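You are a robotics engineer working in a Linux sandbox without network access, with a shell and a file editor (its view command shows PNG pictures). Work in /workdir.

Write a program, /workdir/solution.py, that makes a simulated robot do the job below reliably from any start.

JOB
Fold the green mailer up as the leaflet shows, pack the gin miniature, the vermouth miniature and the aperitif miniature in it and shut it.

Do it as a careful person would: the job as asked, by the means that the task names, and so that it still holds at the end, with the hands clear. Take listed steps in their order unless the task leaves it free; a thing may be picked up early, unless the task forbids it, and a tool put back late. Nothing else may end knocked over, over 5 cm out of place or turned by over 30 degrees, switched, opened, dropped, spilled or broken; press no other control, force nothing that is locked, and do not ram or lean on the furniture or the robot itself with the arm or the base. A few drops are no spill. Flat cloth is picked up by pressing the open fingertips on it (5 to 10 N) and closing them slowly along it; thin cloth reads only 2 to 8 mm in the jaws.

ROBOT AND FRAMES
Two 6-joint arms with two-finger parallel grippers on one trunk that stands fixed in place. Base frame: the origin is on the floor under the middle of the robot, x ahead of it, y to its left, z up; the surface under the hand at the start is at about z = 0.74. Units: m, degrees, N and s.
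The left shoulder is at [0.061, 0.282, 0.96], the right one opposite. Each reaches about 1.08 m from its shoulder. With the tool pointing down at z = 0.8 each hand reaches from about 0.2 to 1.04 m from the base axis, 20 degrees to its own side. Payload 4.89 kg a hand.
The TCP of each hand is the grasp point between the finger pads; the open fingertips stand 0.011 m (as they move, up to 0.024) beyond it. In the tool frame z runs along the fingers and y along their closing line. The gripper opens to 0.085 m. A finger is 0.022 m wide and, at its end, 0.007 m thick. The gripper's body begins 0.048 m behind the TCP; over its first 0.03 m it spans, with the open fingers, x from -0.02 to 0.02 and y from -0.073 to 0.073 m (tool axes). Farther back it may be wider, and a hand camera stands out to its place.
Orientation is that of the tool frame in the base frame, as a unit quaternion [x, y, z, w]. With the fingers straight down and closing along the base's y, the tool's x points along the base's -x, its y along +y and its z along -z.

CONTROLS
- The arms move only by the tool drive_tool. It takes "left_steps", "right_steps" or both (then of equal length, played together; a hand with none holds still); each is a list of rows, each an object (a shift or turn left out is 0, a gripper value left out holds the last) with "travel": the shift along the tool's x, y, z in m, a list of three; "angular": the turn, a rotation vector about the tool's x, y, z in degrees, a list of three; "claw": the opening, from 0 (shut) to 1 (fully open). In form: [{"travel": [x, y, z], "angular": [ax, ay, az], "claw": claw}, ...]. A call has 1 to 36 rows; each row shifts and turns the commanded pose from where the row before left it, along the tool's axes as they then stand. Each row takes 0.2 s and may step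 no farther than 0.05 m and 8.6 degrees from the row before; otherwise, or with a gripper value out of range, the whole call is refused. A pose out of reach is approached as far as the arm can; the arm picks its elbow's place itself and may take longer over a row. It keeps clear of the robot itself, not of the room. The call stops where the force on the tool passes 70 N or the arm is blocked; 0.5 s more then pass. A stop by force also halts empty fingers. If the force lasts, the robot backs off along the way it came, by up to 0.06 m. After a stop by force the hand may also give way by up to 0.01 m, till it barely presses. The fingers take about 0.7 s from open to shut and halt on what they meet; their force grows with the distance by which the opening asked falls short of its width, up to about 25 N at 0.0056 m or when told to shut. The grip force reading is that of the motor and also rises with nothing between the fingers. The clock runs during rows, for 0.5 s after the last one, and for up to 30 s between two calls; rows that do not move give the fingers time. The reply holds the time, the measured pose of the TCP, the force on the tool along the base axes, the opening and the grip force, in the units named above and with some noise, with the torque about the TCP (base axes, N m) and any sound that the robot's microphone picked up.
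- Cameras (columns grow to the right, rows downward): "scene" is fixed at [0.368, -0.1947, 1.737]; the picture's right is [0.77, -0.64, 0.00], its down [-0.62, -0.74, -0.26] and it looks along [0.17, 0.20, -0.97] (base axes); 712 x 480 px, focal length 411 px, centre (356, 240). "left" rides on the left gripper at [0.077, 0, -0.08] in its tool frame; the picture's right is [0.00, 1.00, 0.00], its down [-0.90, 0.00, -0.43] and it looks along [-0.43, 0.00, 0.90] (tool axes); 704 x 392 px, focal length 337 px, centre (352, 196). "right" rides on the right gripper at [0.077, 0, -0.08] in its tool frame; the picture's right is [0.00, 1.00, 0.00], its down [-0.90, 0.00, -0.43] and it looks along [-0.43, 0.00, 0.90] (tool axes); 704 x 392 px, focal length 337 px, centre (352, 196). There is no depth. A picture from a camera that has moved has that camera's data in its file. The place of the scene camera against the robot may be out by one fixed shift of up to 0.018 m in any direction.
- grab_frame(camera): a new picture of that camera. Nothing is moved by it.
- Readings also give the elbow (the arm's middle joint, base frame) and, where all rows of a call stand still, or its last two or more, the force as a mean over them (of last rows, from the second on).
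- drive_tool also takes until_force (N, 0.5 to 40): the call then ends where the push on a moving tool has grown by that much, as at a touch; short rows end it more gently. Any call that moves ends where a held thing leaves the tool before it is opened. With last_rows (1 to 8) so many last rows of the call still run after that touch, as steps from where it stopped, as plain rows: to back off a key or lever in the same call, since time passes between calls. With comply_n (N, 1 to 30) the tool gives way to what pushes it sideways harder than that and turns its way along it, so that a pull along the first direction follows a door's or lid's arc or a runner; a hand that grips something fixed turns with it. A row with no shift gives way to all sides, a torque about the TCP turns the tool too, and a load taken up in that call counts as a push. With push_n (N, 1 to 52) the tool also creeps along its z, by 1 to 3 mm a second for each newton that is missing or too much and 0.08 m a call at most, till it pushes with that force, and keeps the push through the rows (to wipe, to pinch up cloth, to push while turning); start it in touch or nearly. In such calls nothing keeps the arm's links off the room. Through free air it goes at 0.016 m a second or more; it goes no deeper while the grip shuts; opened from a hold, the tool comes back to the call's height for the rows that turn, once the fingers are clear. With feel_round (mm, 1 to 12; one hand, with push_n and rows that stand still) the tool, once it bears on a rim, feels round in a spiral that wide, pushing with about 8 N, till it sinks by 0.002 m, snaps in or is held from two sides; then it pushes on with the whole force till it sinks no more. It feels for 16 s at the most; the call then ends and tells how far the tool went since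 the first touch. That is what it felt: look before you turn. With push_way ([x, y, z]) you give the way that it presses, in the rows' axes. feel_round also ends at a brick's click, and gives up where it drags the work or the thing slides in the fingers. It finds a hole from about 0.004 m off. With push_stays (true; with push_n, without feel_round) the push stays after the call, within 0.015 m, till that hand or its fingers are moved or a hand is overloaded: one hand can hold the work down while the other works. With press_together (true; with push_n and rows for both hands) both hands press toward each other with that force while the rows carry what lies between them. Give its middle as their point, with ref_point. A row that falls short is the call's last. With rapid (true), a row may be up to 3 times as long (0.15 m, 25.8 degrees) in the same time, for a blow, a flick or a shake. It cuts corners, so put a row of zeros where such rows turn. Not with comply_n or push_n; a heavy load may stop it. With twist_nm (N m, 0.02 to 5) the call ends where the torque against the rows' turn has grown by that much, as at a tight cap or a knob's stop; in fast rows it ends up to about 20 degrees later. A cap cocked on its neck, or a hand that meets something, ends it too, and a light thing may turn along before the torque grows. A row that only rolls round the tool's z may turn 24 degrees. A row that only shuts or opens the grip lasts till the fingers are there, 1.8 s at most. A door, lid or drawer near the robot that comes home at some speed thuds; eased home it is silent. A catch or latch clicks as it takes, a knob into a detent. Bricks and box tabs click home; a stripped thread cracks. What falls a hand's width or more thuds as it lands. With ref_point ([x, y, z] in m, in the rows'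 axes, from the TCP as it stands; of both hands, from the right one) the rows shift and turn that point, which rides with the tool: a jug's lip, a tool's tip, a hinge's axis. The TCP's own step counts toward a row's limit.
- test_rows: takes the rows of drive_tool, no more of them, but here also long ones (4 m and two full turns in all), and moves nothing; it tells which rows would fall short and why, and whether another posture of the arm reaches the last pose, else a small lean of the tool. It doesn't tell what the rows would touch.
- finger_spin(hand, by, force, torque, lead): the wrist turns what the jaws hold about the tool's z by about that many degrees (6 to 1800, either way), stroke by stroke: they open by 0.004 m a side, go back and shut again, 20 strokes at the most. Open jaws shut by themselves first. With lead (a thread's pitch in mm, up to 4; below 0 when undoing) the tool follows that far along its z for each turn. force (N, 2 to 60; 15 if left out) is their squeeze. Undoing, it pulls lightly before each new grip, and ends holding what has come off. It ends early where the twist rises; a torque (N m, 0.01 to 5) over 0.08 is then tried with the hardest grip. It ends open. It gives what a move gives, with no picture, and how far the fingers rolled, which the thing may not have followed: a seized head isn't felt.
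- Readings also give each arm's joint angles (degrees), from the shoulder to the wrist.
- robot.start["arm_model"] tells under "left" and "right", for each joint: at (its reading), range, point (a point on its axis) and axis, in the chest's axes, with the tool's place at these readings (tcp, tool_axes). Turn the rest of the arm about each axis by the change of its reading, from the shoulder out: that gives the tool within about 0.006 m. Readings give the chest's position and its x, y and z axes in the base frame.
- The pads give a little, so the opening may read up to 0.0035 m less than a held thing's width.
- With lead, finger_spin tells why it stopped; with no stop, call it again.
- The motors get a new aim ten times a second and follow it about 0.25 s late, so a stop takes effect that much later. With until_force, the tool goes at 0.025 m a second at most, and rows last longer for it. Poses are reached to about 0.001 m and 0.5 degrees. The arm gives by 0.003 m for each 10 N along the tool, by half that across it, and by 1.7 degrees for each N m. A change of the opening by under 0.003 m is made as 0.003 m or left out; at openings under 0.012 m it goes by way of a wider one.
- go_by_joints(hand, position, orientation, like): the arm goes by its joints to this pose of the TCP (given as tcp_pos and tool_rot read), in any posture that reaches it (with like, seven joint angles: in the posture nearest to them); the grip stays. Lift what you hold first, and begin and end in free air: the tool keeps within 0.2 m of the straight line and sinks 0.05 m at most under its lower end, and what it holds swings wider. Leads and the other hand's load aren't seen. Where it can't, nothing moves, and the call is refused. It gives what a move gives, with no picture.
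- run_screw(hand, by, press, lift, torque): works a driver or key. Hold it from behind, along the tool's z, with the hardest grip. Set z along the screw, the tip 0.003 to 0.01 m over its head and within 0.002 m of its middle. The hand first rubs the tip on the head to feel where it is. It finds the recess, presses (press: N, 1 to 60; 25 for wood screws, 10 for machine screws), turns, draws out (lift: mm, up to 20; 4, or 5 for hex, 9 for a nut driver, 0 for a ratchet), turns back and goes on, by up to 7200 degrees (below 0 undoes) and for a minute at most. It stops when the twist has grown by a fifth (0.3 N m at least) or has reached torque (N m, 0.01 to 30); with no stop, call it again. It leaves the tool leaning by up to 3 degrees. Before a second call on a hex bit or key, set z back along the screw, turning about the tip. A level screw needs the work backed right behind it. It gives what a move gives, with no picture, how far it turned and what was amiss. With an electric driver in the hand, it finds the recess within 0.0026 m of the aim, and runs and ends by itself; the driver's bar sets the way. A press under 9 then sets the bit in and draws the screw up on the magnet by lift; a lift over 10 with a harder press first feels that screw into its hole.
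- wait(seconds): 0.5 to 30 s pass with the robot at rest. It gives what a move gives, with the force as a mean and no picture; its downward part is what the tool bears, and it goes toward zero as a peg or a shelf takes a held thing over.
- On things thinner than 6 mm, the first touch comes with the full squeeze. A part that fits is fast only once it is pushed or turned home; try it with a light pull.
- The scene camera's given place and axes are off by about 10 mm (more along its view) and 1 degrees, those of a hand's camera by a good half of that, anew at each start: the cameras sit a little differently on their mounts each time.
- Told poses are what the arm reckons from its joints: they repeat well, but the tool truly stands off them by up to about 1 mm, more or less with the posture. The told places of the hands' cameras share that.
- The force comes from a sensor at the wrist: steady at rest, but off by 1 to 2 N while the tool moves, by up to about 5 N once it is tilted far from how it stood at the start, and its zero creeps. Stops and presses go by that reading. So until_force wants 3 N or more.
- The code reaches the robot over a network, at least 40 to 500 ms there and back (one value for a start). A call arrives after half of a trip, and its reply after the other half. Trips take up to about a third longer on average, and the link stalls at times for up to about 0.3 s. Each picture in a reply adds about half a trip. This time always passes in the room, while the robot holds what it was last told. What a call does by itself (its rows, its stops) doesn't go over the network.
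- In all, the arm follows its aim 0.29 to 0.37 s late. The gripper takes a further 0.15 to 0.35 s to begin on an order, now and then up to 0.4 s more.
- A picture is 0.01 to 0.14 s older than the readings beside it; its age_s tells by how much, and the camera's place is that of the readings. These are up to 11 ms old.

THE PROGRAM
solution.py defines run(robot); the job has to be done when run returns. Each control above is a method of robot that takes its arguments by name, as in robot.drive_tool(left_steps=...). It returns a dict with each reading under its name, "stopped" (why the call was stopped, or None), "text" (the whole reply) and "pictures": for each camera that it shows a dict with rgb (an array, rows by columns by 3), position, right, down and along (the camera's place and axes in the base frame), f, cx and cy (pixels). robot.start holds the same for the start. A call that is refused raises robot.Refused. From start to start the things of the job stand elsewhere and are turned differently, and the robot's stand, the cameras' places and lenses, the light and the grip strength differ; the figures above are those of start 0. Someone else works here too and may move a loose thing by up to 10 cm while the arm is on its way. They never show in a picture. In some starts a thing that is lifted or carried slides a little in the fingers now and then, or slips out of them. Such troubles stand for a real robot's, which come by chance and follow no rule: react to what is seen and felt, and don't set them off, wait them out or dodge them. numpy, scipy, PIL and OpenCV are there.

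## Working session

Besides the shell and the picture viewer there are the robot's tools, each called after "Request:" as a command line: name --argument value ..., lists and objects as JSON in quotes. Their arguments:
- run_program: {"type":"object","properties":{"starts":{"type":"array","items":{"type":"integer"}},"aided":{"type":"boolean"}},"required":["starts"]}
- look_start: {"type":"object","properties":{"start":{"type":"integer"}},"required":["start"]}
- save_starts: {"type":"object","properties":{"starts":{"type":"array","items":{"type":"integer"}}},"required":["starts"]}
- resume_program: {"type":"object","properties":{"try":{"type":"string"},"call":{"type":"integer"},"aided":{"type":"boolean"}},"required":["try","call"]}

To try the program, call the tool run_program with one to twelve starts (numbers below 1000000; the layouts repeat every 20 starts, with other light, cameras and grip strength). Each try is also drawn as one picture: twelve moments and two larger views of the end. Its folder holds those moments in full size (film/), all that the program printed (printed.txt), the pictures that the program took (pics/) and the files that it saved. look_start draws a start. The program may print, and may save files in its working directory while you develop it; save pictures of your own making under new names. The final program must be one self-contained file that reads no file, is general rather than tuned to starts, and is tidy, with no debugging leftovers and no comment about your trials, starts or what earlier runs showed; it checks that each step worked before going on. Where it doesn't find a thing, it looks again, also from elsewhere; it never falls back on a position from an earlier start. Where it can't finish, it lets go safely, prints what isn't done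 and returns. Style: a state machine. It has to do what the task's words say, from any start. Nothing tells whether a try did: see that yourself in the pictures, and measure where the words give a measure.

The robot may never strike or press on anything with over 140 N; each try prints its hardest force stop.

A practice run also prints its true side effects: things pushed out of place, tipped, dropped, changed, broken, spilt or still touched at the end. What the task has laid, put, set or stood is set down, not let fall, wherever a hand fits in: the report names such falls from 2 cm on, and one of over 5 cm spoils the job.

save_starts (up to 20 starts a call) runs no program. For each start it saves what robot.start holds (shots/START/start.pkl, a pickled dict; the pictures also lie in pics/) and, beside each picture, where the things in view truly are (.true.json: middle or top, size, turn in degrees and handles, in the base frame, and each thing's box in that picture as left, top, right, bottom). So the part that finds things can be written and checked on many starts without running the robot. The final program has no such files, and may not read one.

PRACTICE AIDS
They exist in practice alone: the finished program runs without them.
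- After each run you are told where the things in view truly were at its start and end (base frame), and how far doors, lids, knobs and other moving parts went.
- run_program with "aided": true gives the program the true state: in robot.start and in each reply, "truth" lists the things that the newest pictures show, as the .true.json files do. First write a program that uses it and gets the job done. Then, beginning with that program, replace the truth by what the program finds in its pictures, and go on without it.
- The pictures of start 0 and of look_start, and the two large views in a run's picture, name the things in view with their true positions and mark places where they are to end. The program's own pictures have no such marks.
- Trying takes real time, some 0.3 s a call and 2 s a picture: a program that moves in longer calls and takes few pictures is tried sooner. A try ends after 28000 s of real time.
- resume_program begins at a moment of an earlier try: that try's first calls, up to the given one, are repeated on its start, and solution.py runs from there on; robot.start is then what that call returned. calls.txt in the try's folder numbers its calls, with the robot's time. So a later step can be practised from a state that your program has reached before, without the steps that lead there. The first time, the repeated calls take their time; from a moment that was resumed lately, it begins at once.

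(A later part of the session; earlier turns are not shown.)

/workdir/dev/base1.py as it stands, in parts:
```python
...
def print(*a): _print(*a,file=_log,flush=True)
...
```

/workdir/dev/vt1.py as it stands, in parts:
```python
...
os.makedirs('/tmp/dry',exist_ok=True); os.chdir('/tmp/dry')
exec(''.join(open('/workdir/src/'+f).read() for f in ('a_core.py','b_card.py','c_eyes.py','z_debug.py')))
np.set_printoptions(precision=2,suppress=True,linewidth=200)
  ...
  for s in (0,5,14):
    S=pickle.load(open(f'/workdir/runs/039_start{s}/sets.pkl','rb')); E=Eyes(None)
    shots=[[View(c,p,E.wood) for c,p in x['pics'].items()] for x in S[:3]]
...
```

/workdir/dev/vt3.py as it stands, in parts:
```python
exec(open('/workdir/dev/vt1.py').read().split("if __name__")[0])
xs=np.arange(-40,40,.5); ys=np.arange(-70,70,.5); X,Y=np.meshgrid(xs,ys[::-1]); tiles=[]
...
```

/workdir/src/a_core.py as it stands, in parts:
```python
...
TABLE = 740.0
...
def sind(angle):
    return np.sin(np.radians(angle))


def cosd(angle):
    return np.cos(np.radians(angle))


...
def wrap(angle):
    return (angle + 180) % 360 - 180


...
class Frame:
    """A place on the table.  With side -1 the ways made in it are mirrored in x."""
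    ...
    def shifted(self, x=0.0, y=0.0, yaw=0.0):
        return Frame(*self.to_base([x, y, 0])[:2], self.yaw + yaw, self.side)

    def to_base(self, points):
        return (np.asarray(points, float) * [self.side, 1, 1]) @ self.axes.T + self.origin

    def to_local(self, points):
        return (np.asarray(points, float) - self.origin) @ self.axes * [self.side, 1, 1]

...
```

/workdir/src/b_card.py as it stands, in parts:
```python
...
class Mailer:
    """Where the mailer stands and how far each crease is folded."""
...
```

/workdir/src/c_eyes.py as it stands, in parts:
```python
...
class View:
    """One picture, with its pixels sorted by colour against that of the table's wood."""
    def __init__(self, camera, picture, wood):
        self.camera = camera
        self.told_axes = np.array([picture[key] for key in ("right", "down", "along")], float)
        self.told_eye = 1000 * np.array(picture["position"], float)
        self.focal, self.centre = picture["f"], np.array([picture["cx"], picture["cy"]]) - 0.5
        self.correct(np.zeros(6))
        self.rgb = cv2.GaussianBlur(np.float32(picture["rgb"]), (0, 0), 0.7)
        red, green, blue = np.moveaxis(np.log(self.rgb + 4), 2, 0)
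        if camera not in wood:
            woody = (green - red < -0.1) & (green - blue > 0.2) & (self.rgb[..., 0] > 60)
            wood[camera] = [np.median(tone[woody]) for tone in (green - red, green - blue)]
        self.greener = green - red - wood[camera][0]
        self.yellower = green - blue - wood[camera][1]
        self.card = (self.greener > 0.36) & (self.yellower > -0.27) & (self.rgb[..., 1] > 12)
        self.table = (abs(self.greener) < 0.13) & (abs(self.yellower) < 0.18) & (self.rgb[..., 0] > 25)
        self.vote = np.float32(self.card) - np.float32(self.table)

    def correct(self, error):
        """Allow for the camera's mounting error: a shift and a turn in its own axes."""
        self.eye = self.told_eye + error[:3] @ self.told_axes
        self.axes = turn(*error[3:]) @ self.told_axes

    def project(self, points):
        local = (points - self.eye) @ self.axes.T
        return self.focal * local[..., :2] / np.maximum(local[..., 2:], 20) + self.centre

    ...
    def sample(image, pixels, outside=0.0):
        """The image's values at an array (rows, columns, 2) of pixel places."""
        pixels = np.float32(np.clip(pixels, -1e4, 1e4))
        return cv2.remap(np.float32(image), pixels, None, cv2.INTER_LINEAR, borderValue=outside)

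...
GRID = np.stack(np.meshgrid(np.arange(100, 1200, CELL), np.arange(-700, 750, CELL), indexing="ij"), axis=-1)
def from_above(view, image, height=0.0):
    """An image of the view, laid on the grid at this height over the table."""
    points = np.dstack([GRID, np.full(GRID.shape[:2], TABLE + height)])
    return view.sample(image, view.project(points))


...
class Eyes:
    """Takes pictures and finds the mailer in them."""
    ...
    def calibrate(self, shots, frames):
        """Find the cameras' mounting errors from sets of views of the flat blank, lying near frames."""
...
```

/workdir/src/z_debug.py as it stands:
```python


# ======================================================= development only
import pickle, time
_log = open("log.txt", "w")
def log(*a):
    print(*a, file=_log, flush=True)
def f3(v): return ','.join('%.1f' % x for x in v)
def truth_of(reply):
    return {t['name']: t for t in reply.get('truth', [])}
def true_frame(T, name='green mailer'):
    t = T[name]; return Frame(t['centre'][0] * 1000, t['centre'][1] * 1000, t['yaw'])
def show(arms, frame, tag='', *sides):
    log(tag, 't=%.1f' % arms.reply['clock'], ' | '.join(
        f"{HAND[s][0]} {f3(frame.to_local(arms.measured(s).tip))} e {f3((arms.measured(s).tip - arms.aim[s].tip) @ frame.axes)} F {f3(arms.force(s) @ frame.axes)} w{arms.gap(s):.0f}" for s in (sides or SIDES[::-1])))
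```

View /workdir/v/top.jpg

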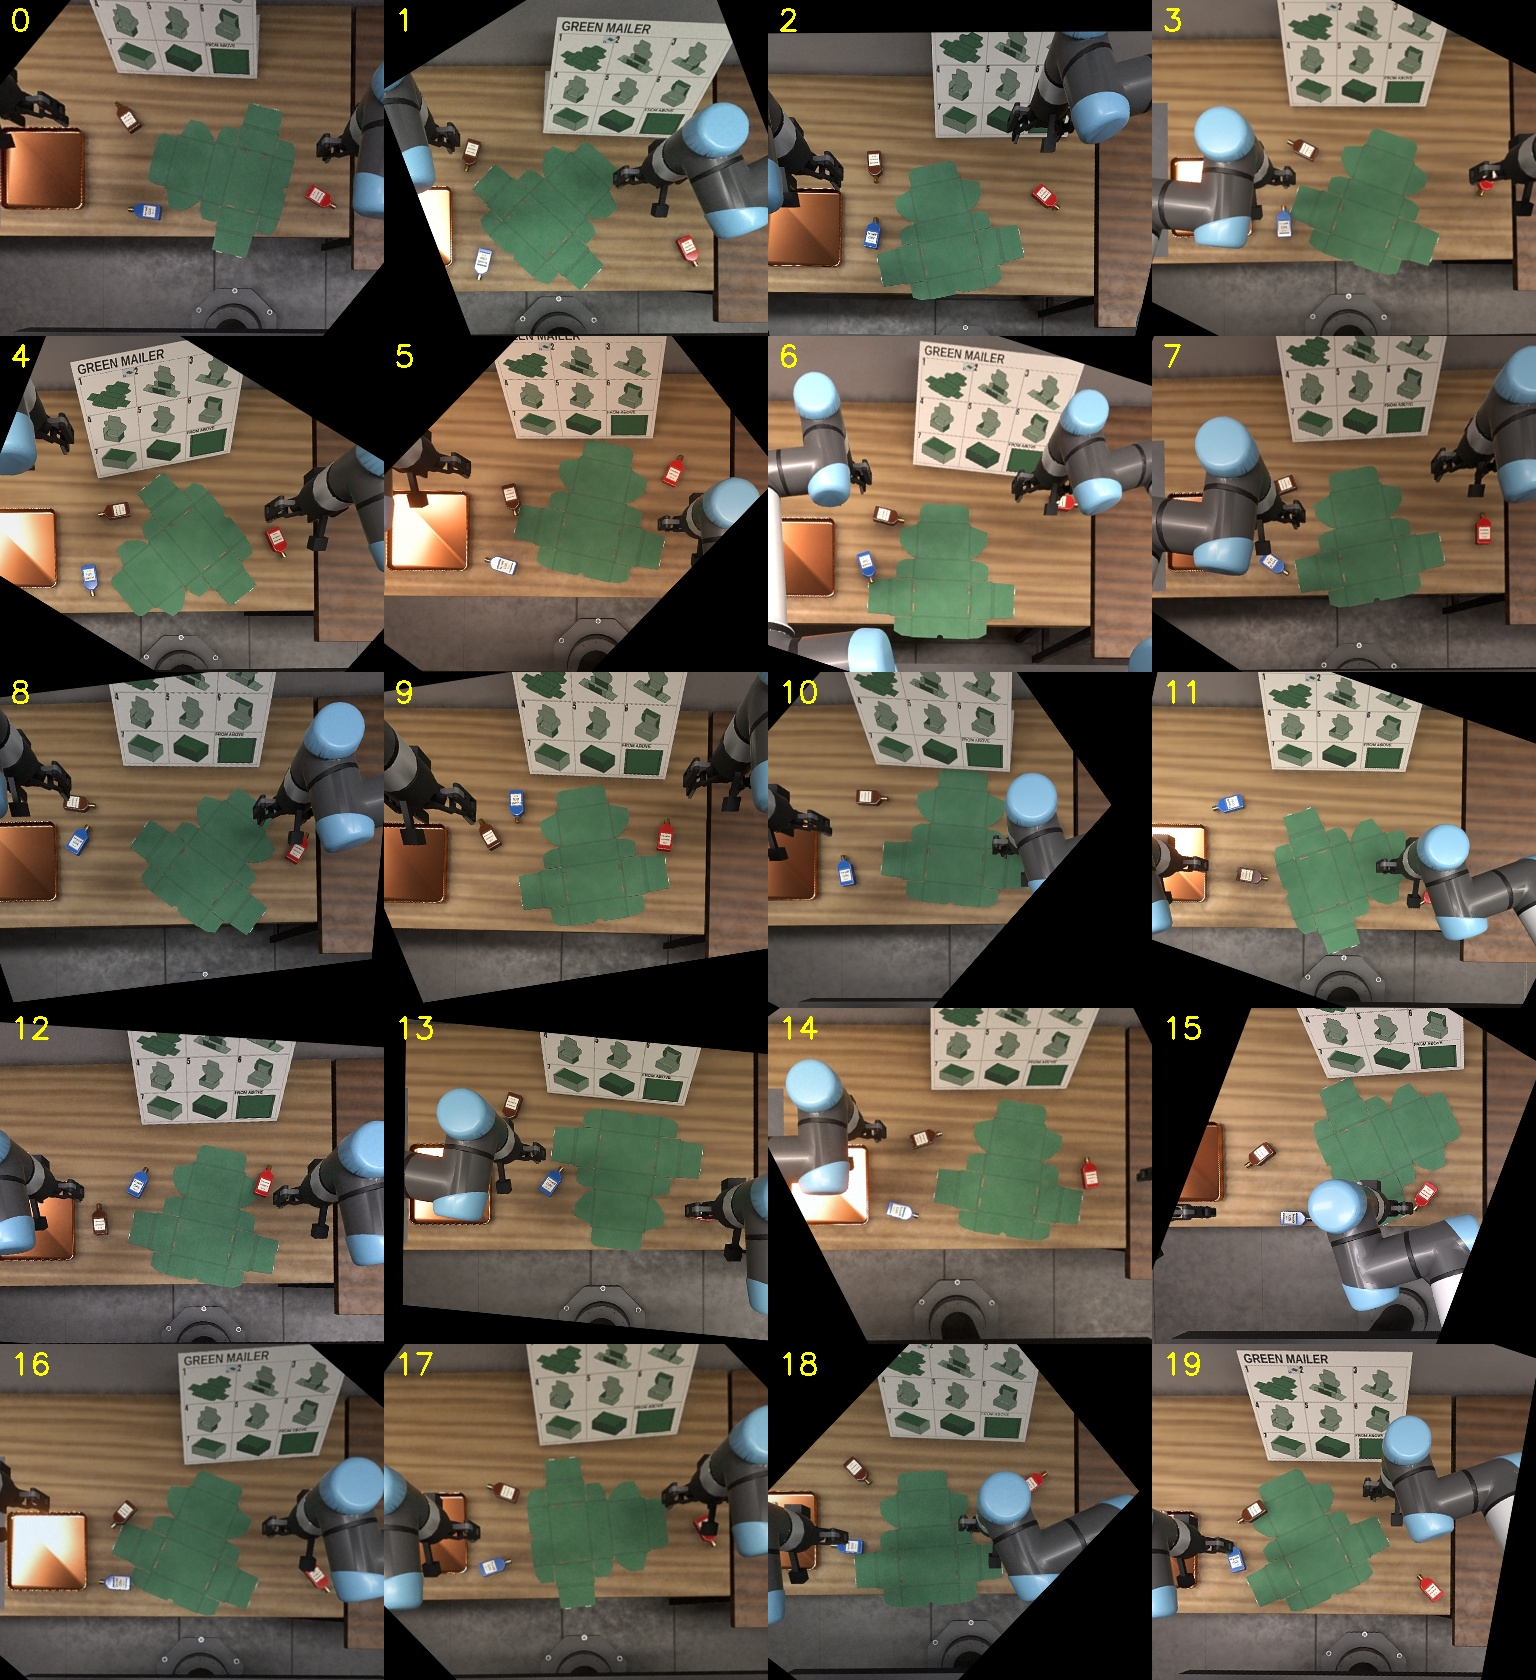

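```bash
cd /workdir
cat > src/d_bottles.py <<'E'


# ---------------------------------------------------------------- the miniatures

BOTTLES = ("gin", "vermouth", "aperitif")


def bottle_parts():
    """Points on a lying miniature's label and glass, and on the ground round it; +y is its neck."""
    x, y = (grid.ravel() for grid in np.meshgrid(np.arange(-45, 46, 2.5), np.arange(-70, 71, 2.5)))
    outside = np.maximum(abs(x) - np.interp(y, [14.5, 28.5], [22, 7]), abs(y) - 48.5)
    label = (abs(x) < 16.5) & (abs(y + 18.5) < 18)
    points = np.c_[x, y, np.where(outside > 0, 10, np.interp(y, [14.5, 28.5], [20, 15]))]
    return {"label": points[label], "glass": points[(outside < 0) & ~label & (y < 30)],
            "ground": points[(outside > 8) & (outside < 13)]}


BOTTLE_PARTS = bottle_parts()


def bottle_masks(view, name):
    """The pixels that may be this miniature's label, its glass and the ground round it."""
    greener, yellower, light = view.greener, view.yellower, view.rgb[..., 1] / view.wood_light
    label = (abs(greener - 0.2) < 0.2) & (abs(yellower + 0.27) < 0.2) & (light > 0.7)
    glass = {"gin": (yellower < -0.45) & (greener > 0.2),
             "vermouth": (abs(greener + 0.42) < 0.27) & (light < 0.55),
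             "aperitif": (greener < -0.65) | ((greener < -0.3) & (yellower < -0.1) & (light > 0.5))}[name]
    return {"label": np.float32(label), "glass": np.float32(glass), "ground": np.float32(view.table | view.card)}


def bottle_shares(view, masks, places, height, sparse=1):
    """For each place (x, y, yaw), the share of each part that has its colour there."""
    cos, sin = cosd(places[:, 2:]), sind(places[:, 2:])
    shares = []
    for part, mask in masks.items():
        x, y, z = BOTTLE_PARTS[part][::sparse].T
        points = np.dstack([places[:, :1] + cos * x - sin * y, places[:, 1:2] + sin * x + cos * y,
                            np.broadcast_to(TABLE + height + z, (len(places), len(z)))])
        shares.append(view.sample(mask, view.project(points)).mean(axis=1))
    return np.array(shares).T


def lattice(*axes):
    return np.stack(np.meshgrid(*axes), axis=-1).reshape(-1, len(axes))


def fit_bottle(view, masks, places, height=0.0):
    """The best fit of a miniature that lies near one of the places: its frame and its shares."""
    best = places[np.argmax(bottle_shares(view, masks, places, height, 7).sum(axis=1))]
    for size in (4, 4, 3, 2, 2, 1, 1, 0.5):
        places = best + lattice(*[(-size, 0, size)] * 3) * [1, 1, 1.5]
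        shares = bottle_shares(view, masks, places, height)
        best = places[np.argmax(shares.sum(axis=1))]
    return Frame(*best), shares[np.argmax(shares.sum(axis=1))]


def find_bottle(views, name):
    """The frame of the miniature of this name, from the view that shows it best, or None."""
    found = []
    for view in views:
        masks = bottle_masks(view, name)
        glass, label, ground = (from_above(view, masks[part], 20) for part in ("glass", "label", "ground"))
        promise = np.sqrt(cv2.GaussianBlur(glass, (0, 0), 5) * (cv2.GaussianBlur(label, (0, 0), 4) + 0.05))
        promise *= cv2.blur(ground, (35, 35)) ** 2
        for _ in range(3):
            cell = np.unravel_index(np.argmax(promise), promise.shape)
            offsets = np.arange(-24, 25, 8)
            frame, shares = fit_bottle(view, masks, lattice(offsets, offsets, range(0, 360, 15)) + [*GRID[cell], 0])
            found.append((shares.sum(), shares, frame, view.camera))
            cv2.circle(promise, (int(cell[1]), int(cell[0])), 15, 0, -1)
    return sorted(found, key=lambda f: -f[0])
E
python - <<'E'
import re
s=open('src/c_eyes.py').read()
s=s.replace("for tone in (green - red, green - blue)]\n","for tone in (green - red, green - blue, self.rgb[..., 1])]\n")
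s=s.replace("        self.card = (self.greener","        self.wood_light = wood[camera][2]\n        self.card = (self.greener")
open('src/c_eyes.py','w').write(s)
s=open('dev/vt1.py').read()
s=s.replace("'c_eyes.py','z_debug.py'","'c_eyes.py','d_bottles.py','z_debug.py'")
open('dev/vt1.py','w').write(s)
E
cat > dev/vt4.py <<'E'
import sys; sys.path.insert(0,'/workdir/dev')
from vt1 import *
import json,glob
t0=time.time()
for s in range(20):
    S=pickle.load(open(f'/workdir/shots/{s}/start.pkl','rb')); T={}
    for f in glob.glob(f'/workdir/shots/{s}/pics/*.true.json'): T.update({t['name']:t for t in json.load(open(f))['things']})
    out=[]
    for n in BOTTLES:
        if n+' miniature' not in T: out.append('-'); continue
        P=true_frame(T,n+' miniature'); good=[]; bad=(0,0)
        for c,p in S['pictures'].items():
            F=find_bottle([View(c,p,{})],n)
            g=[f for f in F if np.linalg.norm(f[2].xy-P.xy)<45]; b=[f for f in F if np.linalg.norm(f[2].xy-P.xy)>=70]
            if g: good.append('%s %s y%.0f'%(c[0],','.join('%.0f'%(100*v) for v in g[0][1]),wrap(g[0][2].yaw-P.yaw)))
            if b and b[0][0]>bad[0]: bad=b[0]
        out.append(n[0].upper()+' '+' '.join(good)+' BAD '+','.join('%.0f'%(100*v) for v in bad[1]))
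    print(s,' | '.join(out))
print(time.time()-t0)
E
python dev/vt4.py
```

```text
Traceback (most recent call last):
  File "/workdir/dev/vt4.py", line 17, in <module>
    out.append(n[0].upper()+' '+' '.join(good)+' BAD '+','.join('%.0f'%(100*v) for v in bad[1]))
                                                                                        ~~~^^^
TypeError: 'int' object is not iterable
```

```bash
cd /workdir && sed -i 's/bad=(0,0)/bad=(0,[0])/' dev/vt4.py && python dev/vt4.py
```

```text
0 G s 99,95,95 y-1 BAD 0 | V s 100,47,100 y2 l 100,69,100 y-0 BAD 97,0,100 | A s 93,88,99 y-0 r 96,98,100 y0 BAD 18,9,77
1 G s 100,31,100 y-0 BAD 95,25,66 | V s 100,61,100 y0 r 32,50,61 y82 l 100,85,100 y-1 BAD 98,20,94 | A s 94,57,98 y1 BAD 98,0,74
2 G s 97,98,99 y-1 l 99,99,99 y-1 BAD 23,63,47 | V s 97,65,100 y1 l 100,66,100 y-0 BAD 95,23,95 | A s 82,90,100 y-1 r 96,92,100 y-0 BAD 31,3,64
3 G s 100,63,95 y2 l 95,82,63 y0 BAD 77,51,52 | V s 100,46,100 y2 l 99,70,100 y-1 BAD 94,19,96 | A s 54,31,73 y22 r 94,95,100 y0 BAD 98,25,22
4 G s 100,99,100 y0 BAD 99,0,100 | V s 100,71,100 y-2 l 100,63,100 y-0 BAD 98,23,96 | A s 84,90,99 y1 r 97,91,100 y0 BAD 100,0,82
5 G s 100,23,98 y-0 BAD 100,0,52 | V s 99,63,98 y1 l 100,64,99 y1 BAD 87,21,93 | A s 93,93,100 y-1 r 95,89,96 y1 BAD 100,8,78
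6 G s 98,97,97 y-2 l 99,97,67 y0 BAD 100,52,53 | V s 99,54,97 y-0 l 100,65,98 y0 BAD 86,23,95 | A s 59,54,60 y-7 r 99,86,94 y0 BAD 99,15,52
7 G s 97,88,85 y2 l 99,97,100 y0 BAD 48,47,49 | V l 99,60,98 y0 BAD 100,22,95 | A s 91,77,97 y-4 r 97,70,100 y1 BAD 99,25,22
8 G s 99,97,98 y2 l 98,97,100 y0 BAD 55,60,46 | V s 92,51,92 y1 l 97,66,100 y-1 BAD 97,21,96 | A s 87,64,71 y178 r 98,95,100 y-1 BAD 86,0,94
9 G s 98,97,99 y-2 l 98,98,92 y2 BAD 0 | V s 99,60,99 y-2 l 100,65,100 y2 BAD 98,9,94 | A s 88,95,98 y-2 r 98,91,99 y1 BAD 8,13,77
10 G s 97,97,97 y1 l 100,85,100 y0 BAD 98,0,34 | V s 100,50,100 y1 l 100,59,100 y0 BAD 99,22,94 | A r 95,88,97 y-1 BAD 100,0,57
11 G s 98,97,99 y-1 l 97,94,93 y1 BAD 99,0,100 | V s 90,9,93 y-135 l 100,72,100 y1 BAD 100,0,100 | A r 97,71,100 y-1 BAD 100,0,100
12 G s 98,98,100 y1 r 3,29,84 y-138 l 100,99,91 y0 BAD 98,50,49 | V s 97,69,100 y1 l 100,49,100 y-0 BAD 100,27,94 | A s 90,94,98 y0 r 96,91,95 y-0 BAD 100,0,91
13 G s 100,98,97 y-0 r 97,84,79 y-0 l 99,99,99 y1 BAD 73,48,40 | V s 99,68,83 y6 r 83,60,75 y32 l 99,66,100 y0 BAD 98,26,95 | A s 61,12,79 y-40 r 92,95,100 y-1 BAD 89,18,64
14 G s 100,34,100 y-1 BAD 99,0,66 | V s 100,55,100 y2 l 100,88,100 y1 BAD 96,16,96 | A s 91,77,96 y-1 r 100,92,99 y-2 BAD 100,12,60
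15 G s 100,38,63 y-179 r 39,48,68 y-18 l 100,100,82 y0 BAD 34,57,50 | V s 99,44,100 y-6 l 96,58,100 y2 BAD 96,1,94 | A s 92,93,96 y3 r 96,96,99 y2 BAD 3,23,85
16 G s 100,35,95 y-2 BAD 99,50,49 | V s 100,50,97 y-8 l 100,71,98 y-2 BAD 97,10,84 | A s 91,61,77 y-0 r 95,51,82 y180 BAD 95,8,62
17 G s 99,91,98 y0 l 99,98,100 y-2 BAD 96,50,56 | V s 100,46,100 y-0 l 100,59,98 y-2 BAD 93,38,72 | A s 14,51,89 y3 r 97,87,98 y-1 BAD 24,11,63
18 G s 96,78,77 y2 l 98,99,99 y1 BAD 64,55,42 | V s 100,53,100 y1 r 99,45,87 y-1 l 100,63,100 y2 BAD 100,0,98 | A s 66,62,59 y3 r 98,83,80 y180 BAD 79,6,81
19 G s 96,82,94 y-3 l 97,100,100 y0 BAD 38,47,69 | V s 98,48,98 y-4 l 100,53,99 y1 BAD 95,10,95 | A s 92,89,100 y-1 BAD 92,0,96
8.315766334533691
```

```bash
cd /workdir && cat > dev/vt5.py <<'E'
import sys; sys.path.insert(0,'/workdir/dev')
from vt1 import *
import json,glob
rows=[]
for s in (0,1,5,11,14,16,18,15):
    S=pickle.load(open(f'/workdir/shots/{s}/start.pkl','rb')); T={}
    for f in glob.glob(f'/workdir/shots/{s}/pics/*.true.json'): T.update({t['name']:t for t in json.load(open(f))['things']})
    row=[]
    for n,cs in (('gin',('scene','left')),('vermouth',('scene','left')),('aperitif',('scene','right'))):
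        P=true_frame(T,n+' miniature')
        for c in cs:
            v=View(c,S['pictures'][c],{}); F=[f for f in find_bottle([v],n) if np.linalg.norm(f[2].xy-P.xy)<45]; Q=F[0][2] if F else P
            x,y=np.meshgrid(np.arange(-40,40,.8),np.arange(65,-65,-.8)); px=v.project(Q.to_base(np.dstack([x,y,0*x+20])))
            m=bottle_masks(v,n); a=v.sample(v.rgb,px)[:,:,::-1]; b=np.dstack([v.sample(m[k],px) for k in ('label','ground','glass')])*255
            row+= [a,b]
    rows.append(np.hstack(row))
cv2.imwrite('/workdir/v/a.jpg',np.vstack(rows))
E
python dev/vt5.py
```

```text
[ WARN:0@2.347] global loadsave.cpp:1063 imwrite_ Unsupported depth image for selected encoder is fallbacked to CV_8U.
```

View /workdir/v/a.jpg

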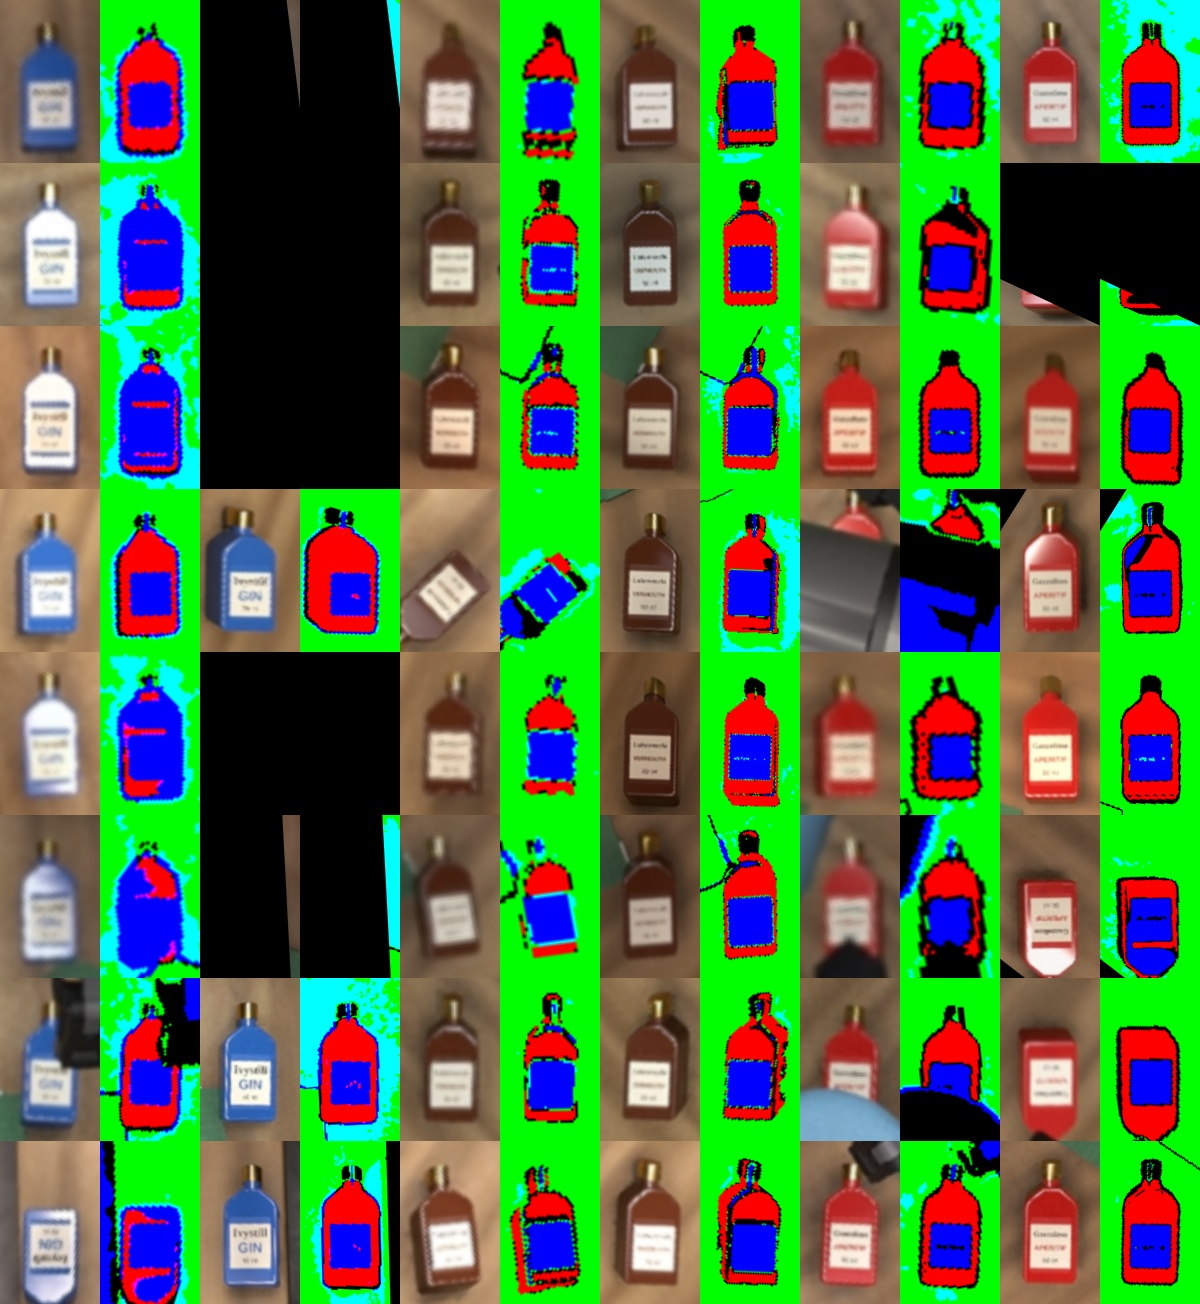

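```bash
cd /workdir && cat > src/d_bottles.py <<'E'


# ---------------------------------------------------------------- the miniatures

BOTTLES = ("gin", "vermouth", "aperitif")
Find = namedtuple("Find", "score name frame")


def bottle_parts():
    """Points on a lying miniature, whose neck is its +y, and on the ground round it."""
    x, y = (grid.ravel() for grid in np.meshgrid(np.arange(-45, 46, 2.5), np.arange(-70, 71, 2.5)))
    outside = np.maximum(abs(x) - np.interp(y, [14.5, 28.5], [22, 7]), abs(y) - 48.5)
    label = (abs(x) < 16.5) & (abs(y + 18.5) < 18)
    points = np.c_[x, y, np.where(outside > 0, 10, np.interp(y, [14.5, 28.5], [20, 15]))]
    return {"label": points[label], "glass": points[(outside < 0) & ~label & (y < 30)],
            "ends": points[(outside < -1) & (abs(y) > 30)],
            "ring": points[(outside > 7) & (outside < 13)],
            "flanks": points[(outside > 6) & (abs(x) < 23) & (abs(y - 40) < 9)]}


BOTTLE_PARTS = bottle_parts()


def lattice(*axes):
    return np.stack(np.meshgrid(*axes), axis=-1).reshape(-1, len(axes))


class BottleFinder:
    """Looks for miniatures in one view: a white label on coloured glass, with table or card round it."""

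    def __init__(self, view):
        self.view = view
        greener, yellower, light = view.greener, view.yellower, view.rgb[..., 1] / view.wood_light
        ground = view.table | view.card
        self.glass = {"gin": (yellower < -0.42) & (greener > 0.2) & ~ground,
                      "vermouth": (abs(greener + 0.42) < 0.26) & (light < 0.6),
                      "aperitif": (greener < -0.68) | ((greener < -0.25) & (light > 0.6) & (yellower < 0))}
        label = (abs(greener - 0.2) < 0.2) & (abs(yellower + 0.27) < 0.2) & (light > 0.7) & ~ground
        masks = {"label": label, "glass": np.any(list(self.glass.values()), axis=0),
                 "ends": ~ground, "ring": ground, "flanks": ground}
        self.masks = {part: np.float32(mask) for part, mask in masks.items()}

    def share(self, mask, part, places, height, sparse=1):
        """For each place (x, y, yaw), the share of this part of a miniature that lies in the mask."""
        cos, sin = cosd(places[:, 2:]), sind(places[:, 2:])
        x, y, z = BOTTLE_PARTS[part][::sparse].T
        points = np.dstack([places[:, :1] + cos * x - sin * y, places[:, 1:2] + sin * x + cos * y,
                            np.broadcast_to(TABLE + height + z, (len(places), len(z)))])
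        return self.view.sample(mask, self.view.project(points)).mean(axis=1)

    def fit(self, places, height=0.0, parts=tuple(BOTTLE_PARTS)):
        """The best find near one of these places; its score is 1 for a perfect fit."""
        def best_of(trials, sparse):
            shares = np.array([self.share(self.masks[part], part, trials, height, sparse) for part in parts])
            scores = np.prod(shares + 0.25, axis=0) / 1.25 ** len(parts)
            return trials[np.argmax(scores)], scores.max()

        place, score = best_of(places, 7)
        for size in (4, 4, 3, 2, 2, 1, 1, 0.5):
            place, score = best_of(place + lattice(*[(-size, 0, size)] * 3) * [1, 1, 1.5], 1)
        shares = {name: self.share(mask, "glass", place[None], height)[0] for name, mask in self.glass.items()}
        name = max(shares, key=shares.get)
        return Find(score if shares[name] > 0.12 else 0.0, name, Frame(*place))

    def search(self):
        """The likeliest finds on the whole table."""
        glass, label, ground = (from_above(self.view, self.masks[part], 20) for part in ("glass", "label", "ring"))
        promise = np.sqrt(cv2.GaussianBlur(glass, (0, 0), 5) * (cv2.GaussianBlur(label, (0, 0), 4) + 0.03))
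        promise *= cv2.blur(ground, (35, 35)) ** 2
        offsets = np.arange(-24, 25, 8)
        for _ in range(7):
            cell = np.unravel_index(np.argmax(promise), promise.shape)
            cv2.circle(promise, (int(cell[1]), int(cell[0])), 12, 0, -1)
            yield self.fit(lattice(offsets, offsets, range(0, 360, 15)) + [*GRID[cell], 0])


def find_bottles(views, least=0.3):
    """{name: frame} of the miniatures that these views show."""
    found = {}
    for find in sorted((find for view in views for find in BottleFinder(view).search()), key=lambda f: -f.score):
        apart = all(np.linalg.norm(find.frame.xy - frame.xy) > 40 for frame in found.values())
        if find.score > least and find.name not in found and apart:
            found[find.name] = find.frame
    return found
E
cat > dev/vt4.py <<'E'
import sys; sys.path.insert(0,'/workdir/dev')
from vt1 import *
import json,glob
t0=time.time()
def rep(s,pics,T,wood=None,E=None):
    out={n:[] for n in BOTTLES}; bad=(0,'')
    for c,p in pics.items():
        v=View(c,p,{} if wood is None else wood)
        if E: v.correct(E.errors[c])
        F=sorted(BottleFinder(v).search(),key=lambda f:-f.score); done=set()
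        for f in F:
            d={n:np.linalg.norm(f.frame.xy-true_frame(T,n+' miniature').xy) for n in BOTTLES if n+' miniature' in T}; n=min(d,key=d.get)
            if d[n]<50:
                if n not in done: out[n].append('%s%.0f%s y%.0f'%(c[0],100*f.score,'' if f.name==n else '!'+f.name[0],wrap(f.frame.yaw-true_frame(T,n+' miniature').yaw))+(' d%.1f'%d[n] if E else ''))
                done.add(n)
            else: bad=max(bad,(round(100*f.score),c[0]))
    print(s,' | '.join(n[0].upper()+' '+' '.join(o) for n,o in out.items()),'BAD',bad)
for s in range(20):
    S=pickle.load(open(f'/workdir/shots/{s}/start.pkl','rb')); T={}
    for f in glob.glob(f'/workdir/shots/{s}/pics/*.true.json'): T.update({t['name']:t for t in json.load(open(f))['things']})
    rep(s,S['pictures'],T)
print(time.time()-t0)
for s in (0,5,14):
    S=pickle.load(open(f'/workdir/runs/039_start{s}/sets.pkl','rb')); E=Eyes(None)
    shots=[[View(c,p,E.wood) for c,p in x['pics'].items()] for x in S[:3]]
    m=E.search(shots[0][:1],Mailer(Frame(600,0,0)),range(-180,180,4)); E.calibrate(shots,[m.frame]*3)
    for x in S[:-2]: rep('%d %s'%(s,x['tag']),x['pics'],S[0]['truth'],E.wood,E)
E
python dev/vt4.py
```

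```text
0 G s88 y-0 | V s54 y0 l75 y1 | A s81 y-2 r94 y0 BAD (12, 's')
1 G s46 y2 | V s59 y-0 r10 y-139 l84 y-1 | A s66 y-2 BAD (25, 'l')
2 G s94 y-1 l97 y-1 | V s73 y0 l74 y-0 | A s81 y-1 r94 y-1 BAD (58, 's')
3 G s64 y4 l58 y1 | V s48 y0 l74 y-0 | A s22 y2 r94 y0 BAD (36, 'r')
4 G s97 y0 | V s68 y-0 r18 y-69 l65 y-0 | A s82 y0 r93 y0 BAD (24, 'l')
5 G s42 y-1 | V s63 y0 l69 y-1 | A s91 y0 r89 y0 BAD (26, 's')
6 G s83 y-2 l55 y179 | V s52 y2 r7 y125 l63 y2 | A s22 y-153 r84 y-1 BAD (17, 'l')
7 G s78 y2 l95 y1 | V l62 y0 | A s75 y-1 r77 y1 BAD (26, 's')
8 G s91 y1 l92 y1 | V s47 y2 l65 y-1 | A s48 y180 r97 y-1 BAD (18, 's')
9 G s94 y-2 l90 y-1 | V s66 y-2 l73 y1 | A s88 y-2 r92 y2 BAD (60, 's')
10 G s90 y0 l88 y0 | V s54 y-0 l62 y-0 | A r90 y2 BAD (10, 's')
11 G s92 y-1 l80 y1 | V s0 y180 l76 y-1 | A r78 y-2 BAD (22, 's')
12 G s94 y0 l85 y0 | V s71 y1 l61 y0 | A s89 y2 r84 y0 BAD (19, 's')
13 G s95 y-1 r61 y0 l96 y-0 | V s50 y6 r26 y32 l71 y0 | A s15!v y-33 r92 y-2 BAD (18, 's')
14 G s53 y-0 | V s52 y0 l86 y-1 | A s73 y0 r92 y1 BAD (22, 'l')
15 G s32 y-179 r12 y118 l85 y-1 | V s55 y3 r16 y-102 l66 y1 | A s65 y-4 r93 y2 BAD (10, 'l')
16 G s52 y0 | V s41 y-2 r27 y162 l69 y-2 | A s58 y-3 r46 y-180 BAD (16, 'l')
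17 G s87 y2 l95 y-1 | V s50 y1 l61 y-1 | A s18 y-1 r93 y0 BAD (22, 's')
18 G s48 y179 l95 y1 | V s56 y1 r54 y-0 l71 y-2 | A s47 y-0 r73 y-0 BAD (38, 's')
19 G s47 y170 l96 y0 | V s48 y3 l60 y2 | A s83 y0 BAD (11, 's')
6.7057623863220215
0 survey G s88 y-0 d0.5 l64 y-0 d1.5 r19 y176 d37.0 | V s53 y1 d1.6 l65 y0 d1.0 r31 y5 d1.4 | A s81 y-0 d2.2 r68 y-0 d2.1 BAD (0, 's')
0 front G s87 y-0 d0.5 l95 y-0 d0.0 r65 y174 d36.8 | V s52 y1 d1.1 l70 y0 d1.8 r24 y-180 d45.7 | A s50 y179 d33.7 l45 y2 d3.4 r91 y-0 d1.6 BAD (3, 's')
0 near G s86 y0 d0.7 l97 y-0 d1.0 | V r37 y-172 d38.2 | A s61 y-3 d2.9 r51 y-180 d32.8 BAD (11, 'r')
0 gin G l49 y-176 d37.6 | V  | A l24 y-172 d45.7 BAD (0, '')
0 gin low G l74 y1 d0.5 | V  | A  BAD (0, 'l')
0 vermouth G l28 y176 d39.0 | V l35 y-179 d31.0 | A  BAD (5, 'l')
0 vermouth low G  | V l75 y0 d1.1 | A  BAD (0, '')
0 aperitif G r26 y176 d45.2 | V  | A r73 y-1 d0.0 BAD (0, '')
0 aperitif low G  | V  | A r83 y0 d1.6 BAD (0, '')
5 survey G s43 y0 d0.5 l76 y-1 d1.0 | V s56 y0 d3.2 l60 y4 d2.5 r21 y71 d30.4 | A s91 y-1 d2.5 l36 y5 d6.5 r83 y-1 d2.5 BAD (26, 's')
5 front G s42 y0 d0.5 l97 y1 d2.0 r71 y-179 d33.4 | V s54 y1 d3.2 l62 y0 d2.7 r31 y0 d6.9 | A s92 y0 d2.2 l51 y171 d32.9 r67 y2 d5.1 BAD (26, 's')
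5 near G s43 y0 d0.7 l89 y-0 d1.6 | V s14 y1 d4.3 r30 y-50 d6.0 | A s40 y1 d2.9 l41 y178 d35.0 BAD (19, 's')
5 gin G l53 y-180 d37.4 | V  | A l32 y157 d37.3 BAD (0, '')
5 gin low G l82 y0 d1.0 | V  | A  BAD (0, '')
5 vermouth G  | V l56 y-180 d36.4 | A  BAD (10, 'l')
5 vermouth low G  | V l74 y-1 d1.1 | A  BAD (7, 'l')
5 aperitif G  | V  | A r81 y-1 d4.9 BAD (4, 'r')
5 aperitif low G  | V  | A r86 y0 d5.4 BAD (5, 'r')
14 survey G s48 y0 d0.0 l92 y0 d1.4 | V s51 y0 d2.5 l82 y2 d2.8 r36 y0 d8.0 | A s73 y0 d2.9 r97 y0 d3.6 BAD (22, 'l')
14 front G s50 y1 d0.0 l94 y0 d1.6 r73 y-1 d0.5 | V s50 y1 d2.7 l66 y-1 d1.4 r31 y6 d7.9 | A s75 y-1 d2.2 l36 y33 d16.6 r93 y-1 d3.4 BAD (9, 's')
14 near G  | V r44 y-1 d3.0 | A s72 y-1 d2.2 l10 y76 d29.1 r33 y-180 d35.1 BAD (12, 'r')
14 gin G l53 y180 d35.3 | V  | A  BAD (12, 'l')
14 gin low G l79 y0 d2.5 | V  | A  BAD (10, 'l')
14 vermouth G l41 y-0 d6.4 | V l37 y179 d24.7 | A  BAD (15, 'l')
14 vermouth low G  | V l67 y-1 d2.2 | A  BAD (16, 'l')
14 aperitif G  | V  | A r78 y0 d4.0 BAD (4, 'r')
14 aperitif low G  | V  | A r81 y0 d4.9 BAD (4, 'r')
```

```bash
cd /workdir && python - <<'E'
s=open('src/d_bottles.py').read()
s=s.replace('''    points = np.c_[x, y, np.where(outside > 0, 10, np.interp(y, [14.5, 28.5], [20, 15]))]''','''    points = np.c_[x, y, np.interp(y, [14.5, 28.5], [20, 16])]''')
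s=s.replace('''"ring": points[(outside > 7) & (outside < 13)],
            "flanks": points[(outside > 6) & (abs(x) < 23) & (abs(y - 40) < 9)]}''','''"ring": points[(outside > 4) & (outside < 10)],
            "flanks": points[(outside > 4) & (abs(x) < 23) & (abs(y - 38) < 11)]}''')
s=s.replace('''        return self.view.sample(mask, self.view.project(points)).mean(axis=1)
''','''        values = self.view.sample(mask, self.view.project(points))
        if part in ("ring", "flanks"):  # the ground shows past the top edge or past the bottom edge
            values = np.maximum(values, self.view.sample(mask, self.view.project(points - [0, 0, 16])))
        return values.mean(axis=1)
''')
s=s.replace('''        place, score = best_of(places, 7)
        for size in (4, 4, 3, 2, 2, 1, 1, 0.5):
            place, score = best_of(place + lattice(*[(-size, 0, size)] * 3) * [1, 1, 1.5], 1)
''','''        def polished(place):
            for size in (4, 4, 3, 2, 2, 1, 1, 0.5):
                place, score = best_of(place + lattice(*[(-size, 0, size)] * 3) * [1, 1, 1.5], 1)
            return place, score

        first = polished(best_of(places, 7)[0])
        flipped = Frame(*first[0]).shifted(0, -37, 180)
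        place, score = max(first, polished(np.array([*flipped.xy, flipped.yaw])), key=lambda fit: fit[1])
''')
open('src/d_bottles.py','w').write(s)
s=open('dev/vt4.py').read()
s=s.replace("(' d%.1f'%d[n] if E else '')","(' d%.0f,%.0f'%tuple(true_frame(T,n+' miniature').to_local(f.frame.origin)[:2]) if E else '')")
s=s.replace("bad=max(bad,(round(100*f.score),c[0]))","bad=max(bad,(round(100*f.score),c[0],f.name,int(f.frame.xy[0]),int(f.frame.xy[1])))").replace("bad=(0,'')","bad=(30,'')")
open('dev/vt4.py','w').write(s)
E
python dev/vt4.py | sed "s/BAD (30, '')//"
```

```text
0 G s81 y-0 | V s54 y0 l76 y1 | A s79 y-1 r94 y-0 
1 G s44 y0 | V s59 y-0 r10 y-139 l84 y-1 | A s68 y-3 
2 G s93 y-2 l94 y-1 | V s73 y-0 l75 y-1 | A s81 y-1 r94 y-1 
3 G s60 y2 l58 y0 | V s48 y1 l74 y-0 | A s21 y8 r94 y0 BAD (38, 'r', 'vermouth', 709, 118)
4 G s97 y1 | V s68 y-0 r21 y162 l66 y0 | A s82 y0 r93 y0 
5 G s40 y-1 | V s64 y-1 l69 y-1 | A s91 y-1 r91 y-1 
6 G s90 y0 l56 y179 | V s58 y-0 r7 y120 l68 y-0 | A s23 y-149 r88 y-1 
7 G s78 y2 l95 y1 | V l68 y1 | A s75 y1 r77 y1 
8 G s90 y1 l92 y0 | V s47 y0 l65 y1 | A s48 y178 r97 y-1 
9 G s95 y-2 l96 y-1 | V s67 y1 l72 y2 | A s87 y-1 r92 y1 
10 G s90 y-0 l85 y-0 | V s54 y-0 l67 y0 | A r92 y2 
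11 G s92 y-0 l92 y1 | V s0 y-1 l76 y-0 | A r78 y-2 
12 G s92 y-0 l95 y0 | V s71 y1 l60 y0 | A s88 y1 r84 y-1 
13 G s95 y-0 r78 y-0 l97 y-0 | V s54 y4 r40 y14 l73 y1 | A s15!v y-40 r92 y-0 
14 G s50 y0 | V s51 y0 l86 y-2 | A s75 y1 r92 y-2 
15 G s34 y-180 r14 y126 l95 y2 | V s55 y4 r17 y90 l66 y1 | A s75 y2 r94 y1 
16 G s47 y0 | V s42 y2 r33 y172 l73 y-2 | A s59 y-2 r47 y-180 
17 G s82 y2 l94 y-1 | V s50 y2 l67 y-2 | A s18 y2 r93 y-1 
18 G s49 y176 l94 y2 | V s56 y1 r59 y-0 l71 y-2 | A s48 y-0 r76 y0 
19 G s54 y180 l95 y0 | V s47 y4 l60 y3 | A s83 y0 
12.108229875564575
0 survey G s84 y0 d-1,0 l71 y0 d-0,-1 r20 y175 d-11,-35 | V s52 y1 d1,1 l69 y-1 d-5,1 r43 y8 d3,-0 | A s81 y-0 d-0,3 r69 y-0 d-1,2 
0 front G s83 y0 d-1,0 l95 y0 d-0,-0 r78 y0 d-1,0 | V s52 y1 d0,1 l74 y0 d-2,-0 r0!a y2 d1,-1 | A s50 y179 d-1,-34 l69 y-0 d-2,4 r90 y-1 d-0,2 
0 near G s82 y0 d-1,0 l98 y-0 d0,-1 | V r57 y2 d4,0 | A s60 y-1 d1,3 r55 y-5 d1,1 
0 gin G l52 y-0 d0,-2 | V  | A l27 y-166 d8,-45 
0 gin low G l90 y0 d0,1 | V  | A  
0 vermouth G l36 y179 d1,-39 | V l37 y-179 d2,-37 | A  
0 vermouth low G  | V l86 y-0 d2,1 | A  
0 aperitif G r32 y174 d-4,-40 | V  | A r86 y0 d-1,1 
0 aperitif low G  | V  | A r95 y-0 d-0,2 
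5 survey G s42 y-0 d-0,0 l80 y-1 d0,-0 | V s56 y1 d-3,2 l62 y5 d2,3 r21 y71 d-26,-15 | A s90 y0 d0,2 l44 y14 d-7,-2 r89 y-1 d-0,2 
5 front G s40 y0 d-1,0 l96 y1 d-1,2 r75 y1 d-1,4 | V s55 y1 d-3,2 l64 y1 d2,2 r43 y2 d-5,6 | A s91 y0 d0,2 l60 y178 d-1,-32 r80 y-2 d-1,5 
5 near G s41 y-0 d-0,0 l93 y-0 d-1,-1 | V s14 y1 d-3,3 r52 y-3 d-5,2 | A s40 y1 d0,3 l74 y-2 d2,3 
5 gin G l55 y0 d1,-2 | V  | A l54 y176 d-4,-33 
5 gin low G l93 y0 d0,-1 | V  | A  
5 vermouth G  | V l60 y0 d1,-1 | A  
5 vermouth low G  | V l83 y0 d1,1 | A  
5 aperitif G  | V  | A r88 y1 d-1,5 
5 aperitif low G  | V  | A r96 y0 d-0,5 
14 survey G s45 y1 d-0,0 l92 y-0 d-1,1 | V s50 y0 d-3,1 l83 y0 d-1,3 r46 y0 d4,8 | A s75 y0 d-1,2 r98 y0 d-2,3 
14 front G s47 y1 d-0,0 l93 y0 d-1,1 r87 y-2 d0,-2 | V s50 y1 d-2,2 l71 y-1 d-0,1 r41 y-14 d8,4 | A s77 y0 d-2,2 l76 y0 d-1,3 r95 y0 d-2,3 
14 near G  | V r53 y2 d1,3 | A s74 y0 d-2,2 l12 y76 d-26,12 r35 y-180 d-3,-36 
14 gin G l62 y0 d-1,-0 | V  | A  
14 gin low G l91 y0 d-0,3 | V  | A  
14 vermouth G l87 y1 d-2,2 | V l41 y0 d-1,3 | A  
14 vermouth low G  | V l75 y-1 d-0,2 | A  
14 aperitif G  | V  | A r82 y1 d-1,4 
14 aperitif low G  | V  | A r93 y0 d-2,5 
```

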